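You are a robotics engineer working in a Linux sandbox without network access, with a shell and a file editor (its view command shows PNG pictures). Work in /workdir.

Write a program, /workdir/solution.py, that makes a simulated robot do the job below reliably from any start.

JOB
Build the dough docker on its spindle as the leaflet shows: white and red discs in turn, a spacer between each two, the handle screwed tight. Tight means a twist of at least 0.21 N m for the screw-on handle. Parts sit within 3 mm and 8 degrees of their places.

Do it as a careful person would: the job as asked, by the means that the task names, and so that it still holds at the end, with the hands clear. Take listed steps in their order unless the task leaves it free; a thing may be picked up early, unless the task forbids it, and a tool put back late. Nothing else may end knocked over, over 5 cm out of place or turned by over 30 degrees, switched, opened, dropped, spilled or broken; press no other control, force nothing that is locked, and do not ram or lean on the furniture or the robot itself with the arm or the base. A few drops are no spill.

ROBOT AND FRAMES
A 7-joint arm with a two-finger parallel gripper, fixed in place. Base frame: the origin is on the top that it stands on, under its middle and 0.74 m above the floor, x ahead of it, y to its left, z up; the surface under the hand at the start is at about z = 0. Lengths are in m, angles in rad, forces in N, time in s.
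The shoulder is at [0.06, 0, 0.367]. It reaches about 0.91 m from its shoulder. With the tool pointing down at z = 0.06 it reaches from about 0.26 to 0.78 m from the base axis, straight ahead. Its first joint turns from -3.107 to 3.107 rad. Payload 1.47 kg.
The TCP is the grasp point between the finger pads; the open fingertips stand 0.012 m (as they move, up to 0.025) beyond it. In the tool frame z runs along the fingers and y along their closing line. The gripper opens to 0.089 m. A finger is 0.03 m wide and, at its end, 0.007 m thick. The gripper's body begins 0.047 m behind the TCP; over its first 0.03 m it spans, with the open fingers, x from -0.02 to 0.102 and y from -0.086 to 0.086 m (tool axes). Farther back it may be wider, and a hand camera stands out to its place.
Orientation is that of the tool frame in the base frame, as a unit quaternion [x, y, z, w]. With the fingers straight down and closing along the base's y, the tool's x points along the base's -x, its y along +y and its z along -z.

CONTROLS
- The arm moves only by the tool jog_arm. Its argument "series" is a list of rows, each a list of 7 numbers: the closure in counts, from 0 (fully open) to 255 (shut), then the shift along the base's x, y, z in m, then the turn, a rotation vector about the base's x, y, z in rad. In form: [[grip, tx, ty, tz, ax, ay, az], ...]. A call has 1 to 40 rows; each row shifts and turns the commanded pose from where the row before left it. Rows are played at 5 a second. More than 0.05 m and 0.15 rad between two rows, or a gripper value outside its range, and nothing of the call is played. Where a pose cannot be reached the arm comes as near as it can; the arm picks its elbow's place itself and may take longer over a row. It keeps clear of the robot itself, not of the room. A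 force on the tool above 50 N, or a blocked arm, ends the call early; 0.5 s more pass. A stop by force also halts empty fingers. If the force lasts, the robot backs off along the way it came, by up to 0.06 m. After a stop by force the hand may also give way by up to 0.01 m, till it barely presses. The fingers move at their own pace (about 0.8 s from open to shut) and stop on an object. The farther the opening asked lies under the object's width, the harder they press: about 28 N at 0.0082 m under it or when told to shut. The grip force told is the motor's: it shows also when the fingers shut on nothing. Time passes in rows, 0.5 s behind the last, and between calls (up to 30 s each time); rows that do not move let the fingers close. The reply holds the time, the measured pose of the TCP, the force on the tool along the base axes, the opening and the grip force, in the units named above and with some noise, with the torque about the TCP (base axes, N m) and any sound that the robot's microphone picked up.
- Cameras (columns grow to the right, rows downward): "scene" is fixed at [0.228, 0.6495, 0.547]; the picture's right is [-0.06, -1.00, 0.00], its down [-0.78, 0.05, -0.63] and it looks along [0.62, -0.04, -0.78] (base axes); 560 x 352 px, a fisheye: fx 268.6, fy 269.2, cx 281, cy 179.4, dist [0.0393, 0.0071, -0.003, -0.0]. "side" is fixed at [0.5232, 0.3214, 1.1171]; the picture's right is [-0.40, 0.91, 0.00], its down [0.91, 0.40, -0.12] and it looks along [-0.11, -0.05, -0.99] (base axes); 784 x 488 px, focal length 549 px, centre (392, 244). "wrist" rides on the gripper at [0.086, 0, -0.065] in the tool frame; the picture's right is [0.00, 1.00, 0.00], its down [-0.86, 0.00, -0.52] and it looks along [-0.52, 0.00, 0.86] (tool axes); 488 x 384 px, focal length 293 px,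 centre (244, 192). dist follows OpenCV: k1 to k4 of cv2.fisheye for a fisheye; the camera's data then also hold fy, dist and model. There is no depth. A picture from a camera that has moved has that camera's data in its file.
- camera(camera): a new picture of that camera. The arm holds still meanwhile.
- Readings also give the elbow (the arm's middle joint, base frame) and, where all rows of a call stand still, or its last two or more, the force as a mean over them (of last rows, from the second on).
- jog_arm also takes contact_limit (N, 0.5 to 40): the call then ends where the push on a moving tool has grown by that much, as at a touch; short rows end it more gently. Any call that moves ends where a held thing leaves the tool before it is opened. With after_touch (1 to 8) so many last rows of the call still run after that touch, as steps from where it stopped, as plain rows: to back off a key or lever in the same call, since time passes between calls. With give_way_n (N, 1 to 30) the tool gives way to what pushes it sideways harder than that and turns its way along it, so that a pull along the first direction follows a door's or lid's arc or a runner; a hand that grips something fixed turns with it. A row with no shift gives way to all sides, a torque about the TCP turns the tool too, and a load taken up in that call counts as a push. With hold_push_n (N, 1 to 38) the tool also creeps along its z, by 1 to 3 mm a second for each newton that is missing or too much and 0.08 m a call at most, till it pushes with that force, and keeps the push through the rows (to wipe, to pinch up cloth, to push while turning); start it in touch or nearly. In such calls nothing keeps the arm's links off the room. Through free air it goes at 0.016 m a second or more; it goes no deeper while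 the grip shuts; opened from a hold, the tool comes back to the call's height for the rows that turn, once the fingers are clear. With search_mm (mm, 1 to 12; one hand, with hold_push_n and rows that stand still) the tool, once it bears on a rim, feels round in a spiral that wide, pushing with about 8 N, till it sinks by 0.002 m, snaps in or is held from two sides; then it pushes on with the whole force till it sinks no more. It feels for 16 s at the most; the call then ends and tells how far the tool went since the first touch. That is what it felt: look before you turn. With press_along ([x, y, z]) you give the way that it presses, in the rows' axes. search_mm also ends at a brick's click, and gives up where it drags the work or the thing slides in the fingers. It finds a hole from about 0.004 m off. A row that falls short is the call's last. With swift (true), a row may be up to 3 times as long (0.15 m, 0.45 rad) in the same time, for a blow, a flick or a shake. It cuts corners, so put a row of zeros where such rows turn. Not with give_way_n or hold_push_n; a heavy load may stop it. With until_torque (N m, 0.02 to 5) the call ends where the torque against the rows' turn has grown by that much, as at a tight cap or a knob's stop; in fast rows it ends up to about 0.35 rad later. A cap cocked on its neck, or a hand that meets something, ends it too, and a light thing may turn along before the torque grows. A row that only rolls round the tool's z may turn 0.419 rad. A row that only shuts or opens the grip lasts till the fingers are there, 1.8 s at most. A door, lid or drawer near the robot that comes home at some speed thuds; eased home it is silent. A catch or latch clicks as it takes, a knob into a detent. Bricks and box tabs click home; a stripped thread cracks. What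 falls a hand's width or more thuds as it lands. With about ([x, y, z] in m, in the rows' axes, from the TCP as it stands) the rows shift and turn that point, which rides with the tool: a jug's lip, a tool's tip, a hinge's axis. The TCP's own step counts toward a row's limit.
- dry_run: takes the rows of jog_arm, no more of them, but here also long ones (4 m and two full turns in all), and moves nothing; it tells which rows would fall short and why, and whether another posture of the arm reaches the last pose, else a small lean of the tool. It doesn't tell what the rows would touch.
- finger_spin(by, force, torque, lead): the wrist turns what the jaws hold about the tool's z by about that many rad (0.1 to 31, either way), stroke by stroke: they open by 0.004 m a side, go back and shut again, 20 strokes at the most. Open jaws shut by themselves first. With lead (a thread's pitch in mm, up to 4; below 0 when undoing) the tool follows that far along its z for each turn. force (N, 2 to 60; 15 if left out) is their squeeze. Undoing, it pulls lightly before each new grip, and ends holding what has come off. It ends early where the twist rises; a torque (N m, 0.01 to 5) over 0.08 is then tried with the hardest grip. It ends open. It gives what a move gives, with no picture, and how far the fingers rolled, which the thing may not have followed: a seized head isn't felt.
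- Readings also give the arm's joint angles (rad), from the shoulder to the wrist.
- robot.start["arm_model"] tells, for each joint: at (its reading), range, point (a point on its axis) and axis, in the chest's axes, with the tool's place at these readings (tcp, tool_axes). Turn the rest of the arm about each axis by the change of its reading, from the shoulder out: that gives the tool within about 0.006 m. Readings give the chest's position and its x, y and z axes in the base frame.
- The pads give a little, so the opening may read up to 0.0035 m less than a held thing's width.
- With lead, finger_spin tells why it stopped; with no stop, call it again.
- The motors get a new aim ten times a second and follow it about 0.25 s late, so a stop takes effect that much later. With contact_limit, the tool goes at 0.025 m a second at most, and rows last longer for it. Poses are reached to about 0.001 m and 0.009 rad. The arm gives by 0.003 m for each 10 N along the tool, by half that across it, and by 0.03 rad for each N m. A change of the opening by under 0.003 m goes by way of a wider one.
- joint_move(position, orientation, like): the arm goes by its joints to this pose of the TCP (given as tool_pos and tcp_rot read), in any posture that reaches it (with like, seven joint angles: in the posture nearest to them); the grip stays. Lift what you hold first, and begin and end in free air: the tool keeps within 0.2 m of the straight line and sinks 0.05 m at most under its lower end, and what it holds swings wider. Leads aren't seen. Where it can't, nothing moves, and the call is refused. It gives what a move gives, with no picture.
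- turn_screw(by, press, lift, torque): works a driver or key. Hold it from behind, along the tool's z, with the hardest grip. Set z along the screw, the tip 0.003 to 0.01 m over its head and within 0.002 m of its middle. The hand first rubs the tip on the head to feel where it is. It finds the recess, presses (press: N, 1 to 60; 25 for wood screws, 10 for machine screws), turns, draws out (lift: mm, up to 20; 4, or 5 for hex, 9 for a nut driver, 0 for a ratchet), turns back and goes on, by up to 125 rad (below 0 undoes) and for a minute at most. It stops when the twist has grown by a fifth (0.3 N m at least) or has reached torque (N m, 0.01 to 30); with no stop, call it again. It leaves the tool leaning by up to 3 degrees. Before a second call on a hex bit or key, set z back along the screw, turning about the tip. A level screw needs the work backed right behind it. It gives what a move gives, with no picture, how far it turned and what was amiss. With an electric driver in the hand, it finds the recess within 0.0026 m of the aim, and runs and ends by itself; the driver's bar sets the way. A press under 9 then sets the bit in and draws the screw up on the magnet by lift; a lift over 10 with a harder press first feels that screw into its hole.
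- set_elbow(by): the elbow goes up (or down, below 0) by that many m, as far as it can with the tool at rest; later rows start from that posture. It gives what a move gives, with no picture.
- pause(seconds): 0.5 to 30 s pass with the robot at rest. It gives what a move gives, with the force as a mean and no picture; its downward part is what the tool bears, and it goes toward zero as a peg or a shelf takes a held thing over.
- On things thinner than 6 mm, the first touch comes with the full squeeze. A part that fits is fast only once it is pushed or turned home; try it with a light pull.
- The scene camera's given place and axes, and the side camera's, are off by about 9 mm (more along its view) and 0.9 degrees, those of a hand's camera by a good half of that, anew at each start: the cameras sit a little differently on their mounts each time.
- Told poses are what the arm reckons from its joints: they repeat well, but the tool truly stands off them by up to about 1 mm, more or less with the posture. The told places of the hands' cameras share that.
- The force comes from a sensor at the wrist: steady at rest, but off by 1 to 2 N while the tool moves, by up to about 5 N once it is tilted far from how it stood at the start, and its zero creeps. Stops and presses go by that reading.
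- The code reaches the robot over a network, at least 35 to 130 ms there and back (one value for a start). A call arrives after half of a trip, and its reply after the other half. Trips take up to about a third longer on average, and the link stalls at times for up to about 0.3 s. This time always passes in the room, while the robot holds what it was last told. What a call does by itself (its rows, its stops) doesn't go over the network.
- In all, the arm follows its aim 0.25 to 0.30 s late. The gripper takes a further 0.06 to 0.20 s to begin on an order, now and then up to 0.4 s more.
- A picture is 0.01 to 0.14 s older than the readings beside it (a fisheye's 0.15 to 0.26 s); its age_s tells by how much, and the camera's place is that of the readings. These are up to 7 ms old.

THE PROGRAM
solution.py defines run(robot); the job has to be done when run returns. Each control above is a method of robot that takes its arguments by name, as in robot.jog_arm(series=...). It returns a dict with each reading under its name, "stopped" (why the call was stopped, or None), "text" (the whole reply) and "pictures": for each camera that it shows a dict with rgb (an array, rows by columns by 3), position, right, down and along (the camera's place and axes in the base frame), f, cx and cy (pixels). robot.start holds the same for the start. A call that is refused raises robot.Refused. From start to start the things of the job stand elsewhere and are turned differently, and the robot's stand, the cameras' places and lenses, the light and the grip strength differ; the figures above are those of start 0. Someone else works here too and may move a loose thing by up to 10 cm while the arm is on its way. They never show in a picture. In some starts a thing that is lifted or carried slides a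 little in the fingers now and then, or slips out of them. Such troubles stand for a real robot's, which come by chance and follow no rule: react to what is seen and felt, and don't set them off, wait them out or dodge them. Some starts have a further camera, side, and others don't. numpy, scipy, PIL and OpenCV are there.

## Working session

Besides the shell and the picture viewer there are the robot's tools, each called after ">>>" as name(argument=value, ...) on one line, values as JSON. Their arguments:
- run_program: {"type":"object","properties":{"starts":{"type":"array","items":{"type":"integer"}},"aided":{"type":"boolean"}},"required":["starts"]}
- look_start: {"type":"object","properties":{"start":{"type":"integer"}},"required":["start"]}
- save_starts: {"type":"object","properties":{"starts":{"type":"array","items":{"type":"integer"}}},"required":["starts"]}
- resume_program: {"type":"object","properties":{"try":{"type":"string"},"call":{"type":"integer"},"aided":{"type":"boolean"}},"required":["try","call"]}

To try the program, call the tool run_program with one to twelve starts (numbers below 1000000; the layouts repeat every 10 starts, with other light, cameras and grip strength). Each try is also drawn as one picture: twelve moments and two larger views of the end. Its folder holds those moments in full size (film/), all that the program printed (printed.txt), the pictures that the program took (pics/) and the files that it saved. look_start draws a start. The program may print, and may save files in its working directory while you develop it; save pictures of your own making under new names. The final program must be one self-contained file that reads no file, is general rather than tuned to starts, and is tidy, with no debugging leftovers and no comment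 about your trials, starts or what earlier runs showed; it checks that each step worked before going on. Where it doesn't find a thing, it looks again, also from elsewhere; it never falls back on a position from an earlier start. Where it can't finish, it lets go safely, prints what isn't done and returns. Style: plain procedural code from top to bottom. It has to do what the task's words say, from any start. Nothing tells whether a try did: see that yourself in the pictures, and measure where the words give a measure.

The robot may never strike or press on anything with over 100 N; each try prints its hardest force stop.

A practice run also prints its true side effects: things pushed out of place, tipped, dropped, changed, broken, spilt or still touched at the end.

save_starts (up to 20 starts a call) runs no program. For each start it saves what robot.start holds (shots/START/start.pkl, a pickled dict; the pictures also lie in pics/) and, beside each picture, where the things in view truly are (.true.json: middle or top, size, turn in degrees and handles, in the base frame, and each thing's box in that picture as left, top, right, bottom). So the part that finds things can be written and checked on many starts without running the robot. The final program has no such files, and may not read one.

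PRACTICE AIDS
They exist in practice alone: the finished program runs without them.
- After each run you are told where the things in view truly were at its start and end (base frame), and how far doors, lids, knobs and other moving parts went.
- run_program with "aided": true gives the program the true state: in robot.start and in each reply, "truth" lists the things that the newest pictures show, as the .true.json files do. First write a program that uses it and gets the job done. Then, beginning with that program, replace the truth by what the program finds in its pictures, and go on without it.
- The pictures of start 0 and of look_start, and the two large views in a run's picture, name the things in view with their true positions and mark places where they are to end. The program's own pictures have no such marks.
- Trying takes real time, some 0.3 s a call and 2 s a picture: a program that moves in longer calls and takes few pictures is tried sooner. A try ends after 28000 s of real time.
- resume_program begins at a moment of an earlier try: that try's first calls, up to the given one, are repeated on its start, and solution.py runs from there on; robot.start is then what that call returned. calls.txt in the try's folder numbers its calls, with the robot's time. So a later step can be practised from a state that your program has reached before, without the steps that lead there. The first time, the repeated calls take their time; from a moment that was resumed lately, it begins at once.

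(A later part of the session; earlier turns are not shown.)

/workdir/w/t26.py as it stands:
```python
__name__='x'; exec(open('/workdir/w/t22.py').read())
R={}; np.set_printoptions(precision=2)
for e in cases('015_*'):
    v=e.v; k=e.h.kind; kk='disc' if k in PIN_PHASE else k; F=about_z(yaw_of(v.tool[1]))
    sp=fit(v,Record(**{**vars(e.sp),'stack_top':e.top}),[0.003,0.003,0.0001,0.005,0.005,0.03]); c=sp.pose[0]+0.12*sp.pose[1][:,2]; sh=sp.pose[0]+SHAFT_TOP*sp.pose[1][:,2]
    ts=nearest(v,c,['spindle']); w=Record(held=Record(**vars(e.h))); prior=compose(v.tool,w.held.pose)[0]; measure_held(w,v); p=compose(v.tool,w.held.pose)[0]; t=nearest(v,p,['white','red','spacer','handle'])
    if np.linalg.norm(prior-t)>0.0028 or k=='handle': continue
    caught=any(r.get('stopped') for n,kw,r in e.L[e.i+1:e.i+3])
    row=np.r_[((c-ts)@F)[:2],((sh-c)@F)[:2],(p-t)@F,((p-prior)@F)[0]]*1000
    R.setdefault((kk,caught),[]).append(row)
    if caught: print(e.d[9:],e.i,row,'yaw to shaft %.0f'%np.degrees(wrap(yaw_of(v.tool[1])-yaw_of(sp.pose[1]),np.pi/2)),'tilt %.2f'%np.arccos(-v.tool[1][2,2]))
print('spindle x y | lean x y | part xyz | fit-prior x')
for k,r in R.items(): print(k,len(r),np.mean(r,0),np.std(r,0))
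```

```bash
cd /workdir && for x in 31:44 67:173 106:176 106:198 106:247; do IFS=: read s a <<< $x; grep "^\[$a\]" runs/018_start$s/dbg.txt | sed 's/  */ /g' | cut -c1-110; done; python w/t26.py 2>/dev/null | head -0; sed -i "s/cases('015_\*')/cases(sys.argv[1])/" w/t26.py; python w/t26.py '018_*' 2>/dev/null
```

```text
[44] held [0.4318 0.2339 0.0159] [ 0. -0. 0.] score 0.72 share 0.84
[44] wide [0.3913 0.2246 0.1245] [ 0. -0.6 0. ] score 0.76 share 0.84
[44] spindle [-0.2169 -0.2752 0.0006] [0.04 0.01 0.02] score 0.63 share 0.97
[173] held [-0.1221 -0.0146 -0.0163] [-0.1 -0. 0.5] score 0.54 share 0.95
[173] wide [ 0.1638 0.0789 -0.2917] [-1.1 -0.2 0.1] score 0.60 share 0.96
[173] spindle [0.2896 0.0836 0.0096] [-0.12 -0.07 0.06] score 0.72 share 0.99
[176] held [ 0.1829 0.0197 -0.0075] [ 0. -0.1 -0. ] score 0.72 share 0.83
[176] wide [ 0.5354 -0.0025 -0.4614] [ 0. -0.4 -0. ] score 0.80 share 0.83
[176] spindle [ 0.6702 -0.3352 -0.0061] [-0.01 0.12 -0.4 ] score 0.49 share 0.81
[198] held [ 0.2371 -0.0327 0.0229] [ 0. 0. -0.3] score 0.55 share 0.96
[198] wide [-0.1948 0.037 0.4828] [-0.4 0.2 -0.6] score 0.57 share 0.96
[198] spindle [ 0.5217 -0.237 -0.0107] [-0.08 0.26 -0.08] score 0.58 share 1.00
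[247] held [ 0.8023 -0.0378 0.0717] [-0. -0. -0.1] score 0.45 share 0.97
[247] wide [-0.9062 0.0797 2.0105] [-0.1 0.2 -0.1] score 0.69 share 0.97
[247] spindle [ 0.1038 -0.717 -0.0233] [0.12 0.3 0.16] score 0.58 share 1.00
106 110 [-0.61  0.2   0.32 -0.01  0.51 -0.29  0.73  0.52] yaw to shaft 15 tilt 0.01
106 176 [-0.11  0.11  0.18  0.01 -1.01 -0.28 -0.51  0.18] yaw to shaft 4 tilt 0.20
106 198 [-0.44  0.21  0.42  0.02 -0.92  0.13 -0.92  0.24] yaw to shaft 15 tilt nan
106 217 [-0.52  0.08  0.24  0.3  -1.05  0.37 -0.92 -0.26] yaw to shaft -24 tilt 0.45
106 247 [-0.41 -0.87  0.39  0.3  -0.66 -0.62 -1.82 -0.32] yaw to shaft 30 tilt 0.28
31 44 [-0.77 -0.24  0.06 -0.01 -0.71 -0.71 -0.16  0.43] yaw to shaft -17 tilt nan
31 167 [-0.59  0.19  0.03 -0.07 -0.6  -0.12  0.18  0.01] yaw to shaft 15 tilt 0.00
67 173 [ 0.07 -0.75 -0.19  0.11 -0.26 -0.45 -0.39 -0.12] yaw to shaft 15 tilt nan
spindle x y | lean x y | part xyz | fit-prior x
('disc', False) 45 [-0.43  0.05 -0.04  0.02 -0.3   0.03 -0.12  0.15] [0.57 0.52 0.21 0.15 0.51 0.43 0.38 0.34]
('spacer', False) 38 [-0.46  0.04 -0.06 -0.   -0.46 -0.04  0.    0.15] [0.6  0.49 0.21 0.15 0.67 0.45 0.34 0.22]
('disc', True) 5 [-0.4  -0.2   0.19  0.07 -0.39 -0.27 -0.44  0.07] [0.25 0.49 0.23 0.13 0.5  0.26 0.88 0.29]
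('spacer', True) 3 [-0.47 -0.02  0.16  0.1  -0.92 -0.21 -0.53  0.12] [0.27 0.16 0.07 0.14 0.15 0.44 0.31 0.29]
```

```bash
cd /workdir && ls && cat w/build.sh && wc -l src/* && cat src/h_mount.py
```

```text
pics
runs
shots
solution.py
src
start0
w
#!/bin/bash
# build.sh [final | extra files...]
cd /workdir
if [ "$1" = final ]; then cat src/[a-y]_*.py | grep -v '#D$' > solution.py; else cat src/[a-y]_*.py "$@" w/harness.py > solution.py; fi
python -c "import ast;ast.parse(open('/workdir/solution.py').read())"
  128 src/a_head.py
   95 src/b_move.py
  255 src/c_see.py
  214 src/d_find.py
  198 src/e_plan.py
  136 src/f_survey.py
  148 src/g_pick.py
  239 src/h_mount.py
   31 src/y_run.py
 1444 total


# ---------------------------------------------------------------- putting parts on the spindle

def measure_held(w, view):
    """Checks in the picture where the part sits in the fingers, and finds it anew if it has slid."""
    held, frame = w.held, view.tool[1]
    p, axes = compose(view.tool, held.pose)
    long, ring = held.kind == "handle", held.kind == "spacer"
    spread = [0.0007 if long else 0.0002, 0.0005, 0.00005, 0.002, 0.002, 0.01]
    found = best_fit(view, [Record(kind=held.kind, pose=(p + aside * frame[:, 0], axes))
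                            for aside in ((-0.001, 0, 0.001) if long else (0,))], spread, (3, 2, 1.5), frame)
    keep("held_%d" % len(LOG), held)  #D
    def report(label, found):  #D
        pose = compose(inverse(view.tool), found.pose)  #D
        dbg(label, (pose[0] - held.pose[0]) * 1000, np.degrees(turn_vector(pose[1] @ held.pose[1].T)).round(1), "score %.2f share %.2f" % (found.score, found.share))  #D
    report("  held", found)  #D
    leans = (0,) if long else (0, -0.17, 0.17)
    guesses = [Record(kind=held.kind, pose=(p + along * frame[:, 2], turn(frame @ [roll, pitch, 0]) @ axes))
               for along in (0, -0.003, 0.003) for pitch in leans for roll in ((0,) if ring else leans)]
    spread = {"handle": [0.0003, 0.0005, 0.003, 0.002, 0.003, 0.01],
              "spacer": [0.0005, 0.0005, 0.003, 0.002, 0.05, 0.01],
              "white": [0.0005, 0.0005, 0.003, 0.05, 0.05, 0.03],
              "red": [0.0005, 0.0005, 0.003, 0.05, 0.05, 0.03]}[held.kind]
    slid = best_fit(view, guesses, spread, (5, 4, 3, 2, 1.5), frame)
    report("  wide", slid)  #D
    if slid.score > found.score + (0.15 if near(slid.pose, (p, axes), 0.002 if long else 0.0015, 0.05) else 0.03):
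        found = slid
    held.pose = compose(inverse(view.tool), found.pose)
    held.firm &= found.score > (0.35 if long else 0.5)


def measure_spindle(w, view, least):
    """The spindle's pose as this picture shows it, or None if it isn't where it stood."""
    found = fit(view, w.spindle, [0.003, 0.003, 0.0001, 0.005, 0.005, 0.03])
    dbg("  spindle", (found.pose[0] + found.pose[1][:, 2] * SHAFT_TOP - w.spindle.pose[0] - SHAFT_TOP * UP) * 1000, np.degrees(turn_vector(found.pose[1] @ w.spindle.pose[1].T)).round(2), "score %.2f share %.2f" % (found.score, found.share))  #D
    if found.score < least:
        return None
    return found.pose[0] + SHAFT_TOP * (found.pose[1][:, 2] - UP), about_z(yaw_of(found.pose[1]))


def threading_yaw(w):
    """A turn of the part that fits the shaft, suits the wrist, and shows the camera bare table behind the part."""
    count = 4 if w.held.kind in PIN_PHASE else 16
    costs = {}
    for yaw in yaw_of(w.spindle.pose[1]) + np.arange(count) * 2 * np.pi / count:
        poses = [hand_for(w, w.spindle.pose[0], yaw, z) for z in (HOVER, 0.16)]
        eye, part = compose(poses[0], (CAMERA_PLACE, CAMERA_AXES))[0], compose(poses[0], w.held.pose)[0]
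        behind = part + (part - eye) * part[2] / (eye[2] - part[2])
        backdrop = min(table_margin(w, behind[None])[0], room_at(w, behind), 0.06)
        costs[yaw] = 0.01 * abs(to_polar(poses[0])[3]) - backdrop + 9 * (not all(map(in_reach, poses)))
    return min(costs, key=costs.get)


def line_up(w):
    """Brings the part just over the spindle, measuring both in one picture. Returns the axis and a yaw, or None."""
    for least in (0.42, 0.3, 0.25):
        yaw = threading_yaw(w)
        travel(w, hand_for(w, w.spindle.pose[0], yaw, HOVER))
        if not holding(w):
            return None
        view = look(w)
        measure_held(w, view)
        pose = measure_spindle(w, view, least)
        if pose is None:
            find_spindle(w)
        if not (holding(w) and w.held.firm):
            return None
        if pose is not None:
            yaw += wrap(yaw_of(pose[1]) - yaw_of(w.spindle.pose[1]))
            move(w, [hand_for(w, pose[0], yaw, STUD_TOP + 0.01)])
            return (pose[0], yaw) if holding(w) else None
    return None


def underside(w, axis):
    return compose(w.pose, w.held.pose)[0][2] - HEIGHT[w.held.kind] / 2 - axis[2]


def lower(w, axis, yaw, z, force, step=0.048):
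    """Lowers the part along the axis until it bears on something. Returns whether it came within 3 mm of height z."""
    move(w, [hand_for(w, axis, yaw, z)], step, contact_limit=force)
    dbg("  down z %.4f of %.4f" % (underside(w, axis), z), "off", (w.pose[0] - hand_for(w, axis, yaw, z)[0])[:2] * 1000, w.reading["ft_force"], w.reading["width"])  #D
    return holding(w) and underside(w, axis) < z + 0.003


def rise(w, z):
    if w.aim[0][2] < z:
        shift(w, (z - w.aim[0][2]) * UP)


def palm_limit(w):
    """How low the part's underside can be guided before the tip of the spindle nears the gripper's body."""
    p, axes = w.held.pose
    return STUD_TOP + 0.005 - (p[2] + PALM) / max(abs(axes[2, 2]), 0.8) - HEIGHT[w.held.kind] / 2


def thread(w):
    """Eases the held part over the shoulder of the shaft, feeling round if it catches, and lets it down."""
    for _ in range(3):
        lined_up = holding(w) and line_up(w)
        if not lined_up:
            return
        axis, yaw = lined_up
        for nudge in ([0, 0, 0], [1, 0, 0], [-1, 0, 0], [0, 1, 0], [0, -1, 0]):
            aimed = axis + about_z(yaw_of(w.aim[1])) @ nudge * 0.001
            if not lower(w, aimed, yaw, SHAFT_TOP + 0.003, 4):
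                break
            if lower(w, aimed, yaw, SHAFT_TOP - 0.008, 2.5, step=0.001):
                lower(w, aimed, yaw, max(palm_limit(w), w.spindle.stack_top + 0.001), 4)
                if w.held:
                    release(w)
            if not w.held:
                break
        rise(w, 0.28)


def on_stack(w, kind):
    """Whether a part of that kind is seen lying on top of the stack, from here or from another side."""
    p, axes = w.spindle.pose
    expected = Record(kind=kind, pose=(p + (w.spindle.stack_top + HEIGHT[kind] / 2) * UP, axes), threaded=True)
    if w.reading["width"] < 0.03:
        set_fingers(w, 0.06)
    for twist in (None, 1.0, -1.0):
        if twist:
            move(w, sweep([w.aim, (p + 0.29 * UP, hand_axes(azimuth(p) + twist))]))
        found = fit(look(w), expected, [0.001, 0.001, 0.002, 0.01, 0.01, 0.03])
        keep("top_%d" % len(LOG), expected)  #D
        dbg("  stack", (found.pose[0] - expected.pose[0]) * 1000, "score %.2f share %.2f" % (found.score, found.share))  #D
        if found.score > 0.45 and abs(found.pose[0][2] - expected.pose[0][2]) < 0.005:
            return True
    return False


def take_back(w, kind):
    """Feels for a part that may hang on the shoulder of the shaft, and picks it off."""
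    p, width = w.spindle.pose[0], GRIP_WIDTH[kind]
    set_fingers(w, width + 0.028)
    move(w, [(p + (SHAFT_TOP + fingertip(width)) * UP, hand_axes(yaw_of(w.aim[1])))], contact_limit=4)
    if set_fingers(w, width - 0.009) > width - 0.005:
        hanging = p + (SHAFT_TOP + HEIGHT[kind] / 2) * UP, np.eye(3)
        w.held = Record(kind=kind, pose=compose(inverse(w.pose), hanging), width=width, firm=False)
    dbg("  TAKE BACK", w.reading["width"])  #D
    set_fingers(w, 0 if w.held else opening_for(kind))
    shift(w, 0.055 * UP, step=0.01)


def handle_gap(w, axis):
    """How far the handle stands above the stack, felt by touching its top with the shut fingers."""
    top = axis + (w.spindle.stack_top + HEIGHT["handle"] + fingertip(0)) * UP
    rise(w, top[2] + 0.025)
    set_fingers(w, 0)
    move(w, [(top - 0.008 * UP, hand_axes(yaw_of(w.aim[1])))], contact_limit=3)
    gap_left = w.pose[0][2] - top[2]
    rise(w, SAFE_HEIGHT)
    dbg("  gap", gap_left)  #D
    return gap_left


def set_on_stud(w):
    """Lowers the held handle over the stud, feeling for its hole if need be. Returns the spindle's axis, or None."""
    for _ in range(3):
        lined_up = holding(w) and line_up(w)
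        if not lined_up:
            break
        axis, yaw = lined_up
        lower(w, axis, yaw, w.spindle.stack_top, 4)
        if holding(w) and underside(w, axis) > STUD_TOP - 0.004:
            w.held.pose = w.held.pose[0] + [0, 0, underside(w, axis) - STUD_TOP], w.held.pose[1]
            note(w, w.robot.jog_arm(series=[[w.grip, 0, 0, 0, 0, 0, 0]] * 2, hold_push_n=5, search_mm=4))
            dbg("  searched z %.4f" % underside(w, axis), (w.pose[0] - axis)[:2] * 1000)  #D
        if holding(w) and underside(w, axis) < STUD_TOP - 0.004:
            return axis
        rise(w, 0.32)
    return None


def spin(w, axis, way, torque):
    """Centres the hand over the spindle and turns the handle by some strokes: down (1) or up (-1)."""
    move(w, [(np.r_[axis[:2], w.aim[0][2]], hand_axes(yaw_of(w.aim[1])))])
    note(w, w.robot.finger_spin(by=31 * way, force=20, torque=torque, lead=THREAD_PITCH * way))
    w.grip = counts(w.reading["width"])
    dbg("  spun off", (w.pose[0] - axis) * 1000, w.pose[1][:, 2])  #D
    return w.reading["stopped"] or ""


def unscrew(w, axis, gap_left):
    """Takes the handle off again; it stands `gap_left` above the stack."""
    height = w.spindle.stack_top + gap_left + HEIGHT["handle"] / 2 + HANDLE_GRIP
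    set_fingers(w, 0.055)
    move(w, [(axis + height * UP, hand_axes(yaw_of(w.aim[1])))], contact_limit=4)
    for _ in range(6):
        spin(w, axis, -1, 3 * TIGHT)
        if w.reading["width"] < GRIP_WIDTH["handle"] + 0.003:
            w.held = Record(kind="handle", pose=(HANDLE_GRIP * UP, hand_axes(0)), width=set_fingers(w, 0), firm=False)
            if shift(w, 0.03 * UP, contact_limit=6) or not holding(w):
                return
            release(w)
    raise Trouble("the handle neither seats nor comes off")


def screw_on(w):
    """Sets the held handle on the stud and screws it down. Returns whether it ended tight and seated."""
    axis = set_on_stud(w)
    if axis is None:
        return False
    w.held = None
    tight = any("torque asked" in spin(w, axis, 1, TIGHT) for _ in range(6))
    gap_left = handle_gap(w, axis)
    if tight and abs(gap_left) < 0.003:
        return True
    if gap_left > -0.003:
        unscrew(w, axis, gap_left)
    return False


def stack_up(w):
    """Threads the held part on the spindle. Returns whether it is then seen in its place."""
    kind = w.held.kind
    thread(w)
    if holding(w) or np.linalg.norm((w.pose[0] - w.spindle.pose[0])[:2]) > 0.06:
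        return False
    if on_stack(w, kind):
        w.spindle.stack_top += HEIGHT[kind]
        return True
    take_back(w, kind)
    return False


def add_part(w, kind):
    """Picks up a part of that kind and puts it in its place, trying anew until it is seen or felt to be there."""
    for _ in range(10):
        keep("w_%d" % len(LOG), {k: v for k, v in vars(w).items() if k not in ("robot", "reading")})  #D
        pick(w, kind)
        if holding(w) and w.held.firm and (screw_on(w) if kind == "handle" else stack_up(w)):
            return
        if holding(w):
            set_aside(w)
    raise Trouble(f"a {NAME[kind]} couldn't be put on the spindle")
```

```bash
cd /workdir && sed -i 's/for nudge in (\[0, 0, 0\], \[1, 0, 0\], \[-1, 0, 0\], \[0, 1, 0\], \[0, -1, 0\]):/for nudge in ([0, 0, 0], [-1, 0, 0], [1, 0, 0], [0, 1, 0], [0, -1, 0]):/' src/h_mount.py && grep -n "for nudge" src/h_mount.py && w/build.sh final && python w/lint.py; wc -l solution.py; grep -n "dbg\|keep(\|truth\|LOG\|open(" solution.py; sed -n 1,230p solution.py
```

```text
105:        for nudge in ([0, 0, 0], [-1, 0, 0], [1, 0, 0], [0, 1, 0], [0, -1, 0]):
1416 lines; over 120: 0 max 120
1415 solution.py
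"""Builds the dough docker: white and red pin discs in turn, a spacer between each two, the handle on top.

The wrist camera finds the parts and is calibrated on them. Each part is gripped, measured in the
fingers, lined up with the spindle and guided down it; the handle is then screwed tight.
Lengths are in m and angles in rad. A pose is a pair: position and matrix of axes, in the base frame.
"""
from types import SimpleNamespace as Record

import cv2
import numpy as np
from scipy.optimize import least_squares
from scipy.spatial.transform import Rotation

ORDER = ["white", "spacer", "red", "spacer", "white", "spacer", "red", "spacer", "white", "spacer", "red"]
NAME = {"white": "white disc", "red": "red disc", "spacer": "spacer", "handle": "handle", "toppled": "handle"}
TIGHT, THREAD_PITCH = 0.3, 1.25  # N m, with a margin over the 0.21 asked for; mm

# The parts. A loose part's origin is its middle; the spindle's is on the table, under its axis.
# "toppled" is the handle lying on its side, with x toward its threaded end.
# A part that can only be reached with the hand leaning past FIRM_TILT is put down nearby and gripped anew.
HEIGHT = {"white": 0.012, "red": 0.012, "spacer": 0.010, "handle": 0.077, "toppled": 0.0275}
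RADIUS = {"white": 0.029, "red": 0.029, "spacer": 0.016, "handle": 0.016, "toppled": 0.04}
GRIP_WIDTH = {"white": 0.0565, "red": 0.0565, "spacer": 0.0315, "handle": 0.0255, "toppled": 0.0255}
FIRM_TILT = {"white": 0.3, "red": 0.3, "spacer": 0.6, "handle": 0.0, "toppled": -1.0}
TOPPLE = Rotation.from_euler("y", -92, degrees=True).as_matrix()
PIN_PHASE = {"white": 0.0, "red": np.pi / 12}
HOLDER_HALF, HOLDER_TOP = 0.078, 0.056
COLLAR_TOP, SHAFT_TOP, STUD_TOP = 0.0885, 0.2082, 0.227
LEAFLET_WIDTH, LEAFLET_LENGTH, LEAFLET_SLOPE = 0.42, 0.297, 1.10

# The robot.
SHOULDER = np.array([0.06, 0.0, 0.367])
UPPER_ARM, FOREARM, WRIST_BACK, WRIST_ASIDE = 0.2977, 0.3512, 0.247, 0.076
WRIST_NEAREST, WRIST_FARTHEST = 0.16, 0.643
FULL_OPENING, PALM = 0.0887, 0.047
CAMERA_PLACE = np.array([0.0863, 0.0, -0.0645])
CAMERA_AXES = np.array([[0.0, 1.0, 0.0], [-0.856, 0.0, -0.517], [-0.517, 0.0, 0.856]]).T
UP = np.array([0.0, 0.0, 1.0])

SAFE_HEIGHT = 0.37  # of the TCP, above everything on the table
HOVER = 0.255  # of a part's underside while it is measured over the spindle
STANDOFF = 0.085  # from a grip, for the close look
HANDLE_GRIP = 0.022  # above the handle's middle
MAP_CELL = 0.005


class Trouble(Exception):
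    """A step that can't be finished."""


# ---------------------------------------------------------------- geometry

def unit(v):
    return v / np.linalg.norm(v, axis=-1, keepdims=True)


def wrap(angle, period=2 * np.pi):
    return (angle + period / 2) % period - period / 2


def turn(vector):
    return cv2.Rodrigues(np.asarray(vector, float))[0]


def turn_vector(axes):
    return Rotation.from_matrix(axes).as_rotvec()


def about_z(angle):
    return turn(angle * UP)


def heading(angle):
    angle = np.asarray(angle, float)
    return np.stack([np.cos(angle), np.sin(angle), 0 * angle], -1)


def yaw_of(axes):
    return np.arctan2(axes[1, 0], axes[0, 0])


def swing_to(a, b):
    """The shortest turn that takes direction a to direction b."""
    axis = np.cross(a, b)
    return axis / max(np.linalg.norm(axis), 1e-9) * np.arctan2(np.linalg.norm(axis), a @ b)


def hand_axes(yaw, tilt=0.0):
    """Tool axes pointing down with the camera on the side `yaw`; a positive tilt raises the camera."""
    return about_z(yaw) @ np.diag([1.0, -1.0, -1.0]) @ turn([0, tilt, 0])


def azimuth(p):
    return np.arctan2(p[1] - SHOULDER[1], p[0] - SHOULDER[0])


def distance_out(p):
    return np.hypot(p[0] - SHOULDER[0], p[1] - SHOULDER[1])


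def to_polar(pose):
    """Distance, azimuth and height about the first joint, the wrist's twist, and the sideways and inward lean."""
    p, axes = pose
    local = about_z(-azimuth(p)) @ axes
    lean = swing_to(-UP, local[:, 2])
    return np.array([distance_out(p), azimuth(p), p[2], yaw_of(turn(-lean) @ local), lean[0], lean[1]])


def from_polar(polar):
    r, az, z, twist, sideways, inward = polar
    p = SHOULDER * [1, 1, 0] + r * heading(az) + z * UP
    return p, about_z(az) @ turn([sideways, inward, 0]) @ hand_axes(twist)


def wrist_point(pose):
    p, axes = pose
    out = heading(azimuth(p))
    return p - WRIST_BACK * axes[:, 2] - WRIST_ASIDE * unit(out - (out @ axes[:, 2]) * axes[:, 2])


def stretch(pose):
    return np.linalg.norm(wrist_point(pose) - SHOULDER)


def fingertip(opening):
    """How far the fingertips stand beyond the TCP; they advance as they close."""
    return np.sqrt(0.055 ** 2 - (opening / 2 - 0.0089) ** 2) - 0.03


# ---------------------------------------------------------------- moving

def note(w, reply, trust=1.0):
    """Takes in a reply. The aim follows the measured pose slowly in free moves, which evens out joint play."""
    w.reading = reply
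    w.pose = np.array(reply["tool_pos"]) + w.offset, Rotation.from_quat(reply["tcp_rot"]).as_matrix()
    p, axes = w.aim
    w.aim = p + trust * (w.pose[0] - p), turn(trust * turn_vector(w.pose[1] @ axes.T)) @ axes


def rows_through(start, poses, grip, step):
    rows = []
    for pose in poses:
        way, rotation = pose[0] - start[0], turn_vector(pose[1] @ start[1].T)
        n = int(max(1, np.ceil(np.linalg.norm(way) / step), np.ceil(np.linalg.norm(rotation) / 0.145)))
        rows += [[grip, *(way / n).tolist(), *(rotation / n).tolist()]] * n
        start = pose
    return rows


def move(w, poses, step=0.048, **options):
    """Goes through the poses in straight lines and settles. Returns whether it got to the end."""
    rows = rows_through(w.aim, poses, w.grip, step) + [[w.grip, 0, 0, 0, 0, 0, 0]]
    for first in range(0, len(rows), 40):
        reply = w.robot.jog_arm(series=rows[first:first + 40], **options)
        if reply["stopped"] or "out of reach" in reply["text"]:
            note(w, reply)
            if np.linalg.norm(w.pose[0] - poses[-1][0]) > 0.003 or reply["stopped"]:
                return False
            return first + 40 >= len(rows)
    w.aim = poses[-1]
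    note(w, reply, 0.3)
    return True


def shift(w, vector, **options):
    return move(w, [(w.aim[0] + vector, w.aim[1])], **options)


def counts(opening):
    return int(round(255 * (1 - np.clip(opening / FULL_OPENING, 0, 1))))


def set_fingers(w, opening):
    w.grip = counts(opening)
    note(w, w.robot.jog_arm(series=[[w.grip, 0, 0, 0, 0, 0, 0]] * 3), 0.0)
    return w.reading["width"]


def sweep(poses):
    """A path through the poses that swings round the base, leaning the hand where the elbow would fold up."""
    path = []
    for start, goal in zip(poses, poses[1:]):
        a, b = to_polar(start), to_polar(goal)
        d = b - a
        length = np.linalg.norm([d[0], d[1] * max(a[0], b[0]), d[2]])
        n = int(np.ceil(max(length / 0.042, (abs(d[1] + d[3]) + np.linalg.norm(d[4:])) / 0.14, 1)))
        for i in range(1, n):
            polar = a + d * i / n
            while stretch(from_polar(polar)) < WRIST_NEAREST and polar[5] < 0.7:
                polar[5] += 0.02
            path.append(from_polar(polar))
        path.append(goal)
    return path


def raised(pose, z):
    """The pose lifted to at least height z, leaning as far as the arm then needs."""
    polar = to_polar(pose)
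    polar[2] = max(polar[2], z)
    while stretch(from_polar(polar)) < WRIST_NEAREST and polar[5] < 0.7:
        polar[5] += 0.02
    while stretch(from_polar(polar)) > WRIST_FARTHEST - 0.005:
        polar[0] -= 0.005
    return from_polar(polar)


def take_plain_posture(w):
    """Brings the hand high up, camera outward, with the elbow straight above the line from shoulder to wrist."""
    az = float(np.clip(azimuth(w.aim[0]), -1.3, 1.3))
    for _ in range(2):
        if w.aim[0][2] > 0.32 or move(w, sweep([w.aim, raised(w.aim, 0.33)])):
            break
        shift(w, 0.04 * (heading(azimuth(w.aim[0])) + UP), contact_limit=10)
    for r in (0.42, 0.5, 0.36) if w.aim[0][2] > 0.3 else ():
        p, axes = from_polar([r, az, 0.42, 0, 0, -0.3])
        try:
            reply = w.robot.joint_move(position=p.tolist(), orientation=Rotation.from_matrix(axes).as_quat().tolist(),
                                       like=[az, -0.4, 0.0, 2.3, 0.0, 1.0, 0.0])
        except w.robot.Refused:
            continue
        note(w, reply)
        return
    move(w, sweep([w.aim, from_polar([0.42, az, 0.42, 0, 0, -0.3])]))


# ---------------------------------------------------------------- pictures

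def view_of(picture, opening, mount):
    """A wrist picture with its camera and a mask, `clear`, of what the fingers don't cover."""
    u, _, vt = np.linalg.svd(np.c_[picture["right"], picture["down"], picture["along"]])
```

```bash
cd /workdir && cat src/y_run.py && cat w/odd.sh
```

```text
# ---------------------------------------------------------------- the job

def let_go(w):
    """Puts down what is held, on a bare spot or else where the hand is, and takes the hand up."""
    try:
        if holding(w):
            set_aside(w)
    except Trouble:
        shift(w, -w.aim[0][2] * UP, contact_limit=3)
        release(w)
    move(w, sweep([w.aim, raised(w.aim, SAFE_HEIGHT)]))


def run(robot):
    w = Record(robot=robot, aim=(np.zeros(3), np.eye(3)), grip=0, held=None, offset=np.zeros(3), mount=np.zeros(6),
               grey=None, spindle=None, leaflet=None, parts=[])
    note(w, robot.start)
    to_do = ORDER + ["handle"]
    try:
        take_plain_posture(w)
        survey(w)
        keep("state", {k: v for k, v in vars(w).items() if k != "robot"})  #D
        while to_do:
            add_part(w, to_do[0])
            to_do.pop(0)
        print("Done: all discs and spacers are on the spindle and the handle is tight.")
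    except (Trouble, robot.Refused) as trouble:
        let_go(w)
        print(f"Not done: {trouble}. Still to go on: {', '.join(NAME[kind] for kind in to_do)}.")
#!/bin/bash
# odd.sh run : only the unusual lines
cd /workdir/runs/$1; python - <<'P'
import re
for l in open('dbg.txt'):
    l=l.rstrip(); show=False
    if any(k in l for k in ('LOST','GONE','REFIT','TAKE','set aside','gap','searched','sound','blocked','out of reach')): show=True
    if ' ! ' in l and 'changed by as much' not in l and 'finger_spin' not in l and 'first touch' not in l: show=True
    m=re.search(r'score ([\d.]+)',l)
    if m and 'wide' not in l and float(m.group(1))<0.47: show=True
    m=re.search(r'tilt (\S+) room (\S+)',l)
    if m and (abs(float(m.group(1)))>0.3 or float(m.group(2))<0.008): show=True
    m=re.search(r'down z (\S+) of (\S+)',l)
    if m and float(m.group(1))-float(m.group(2))>0.003: show=True
    m=re.search(r'wide \[(.*?)\] \[(.*?)\]',l)
    if m and (max(abs(float(x)) for x in m.group(1).split())>2 or max(abs(float(x)) for x in m.group(2).split())>4): show=True
    if show: print(re.sub(r'\s+',' ',re.sub(r'(\.\d{3})\d+',r'\1',l))[:210])
P
```

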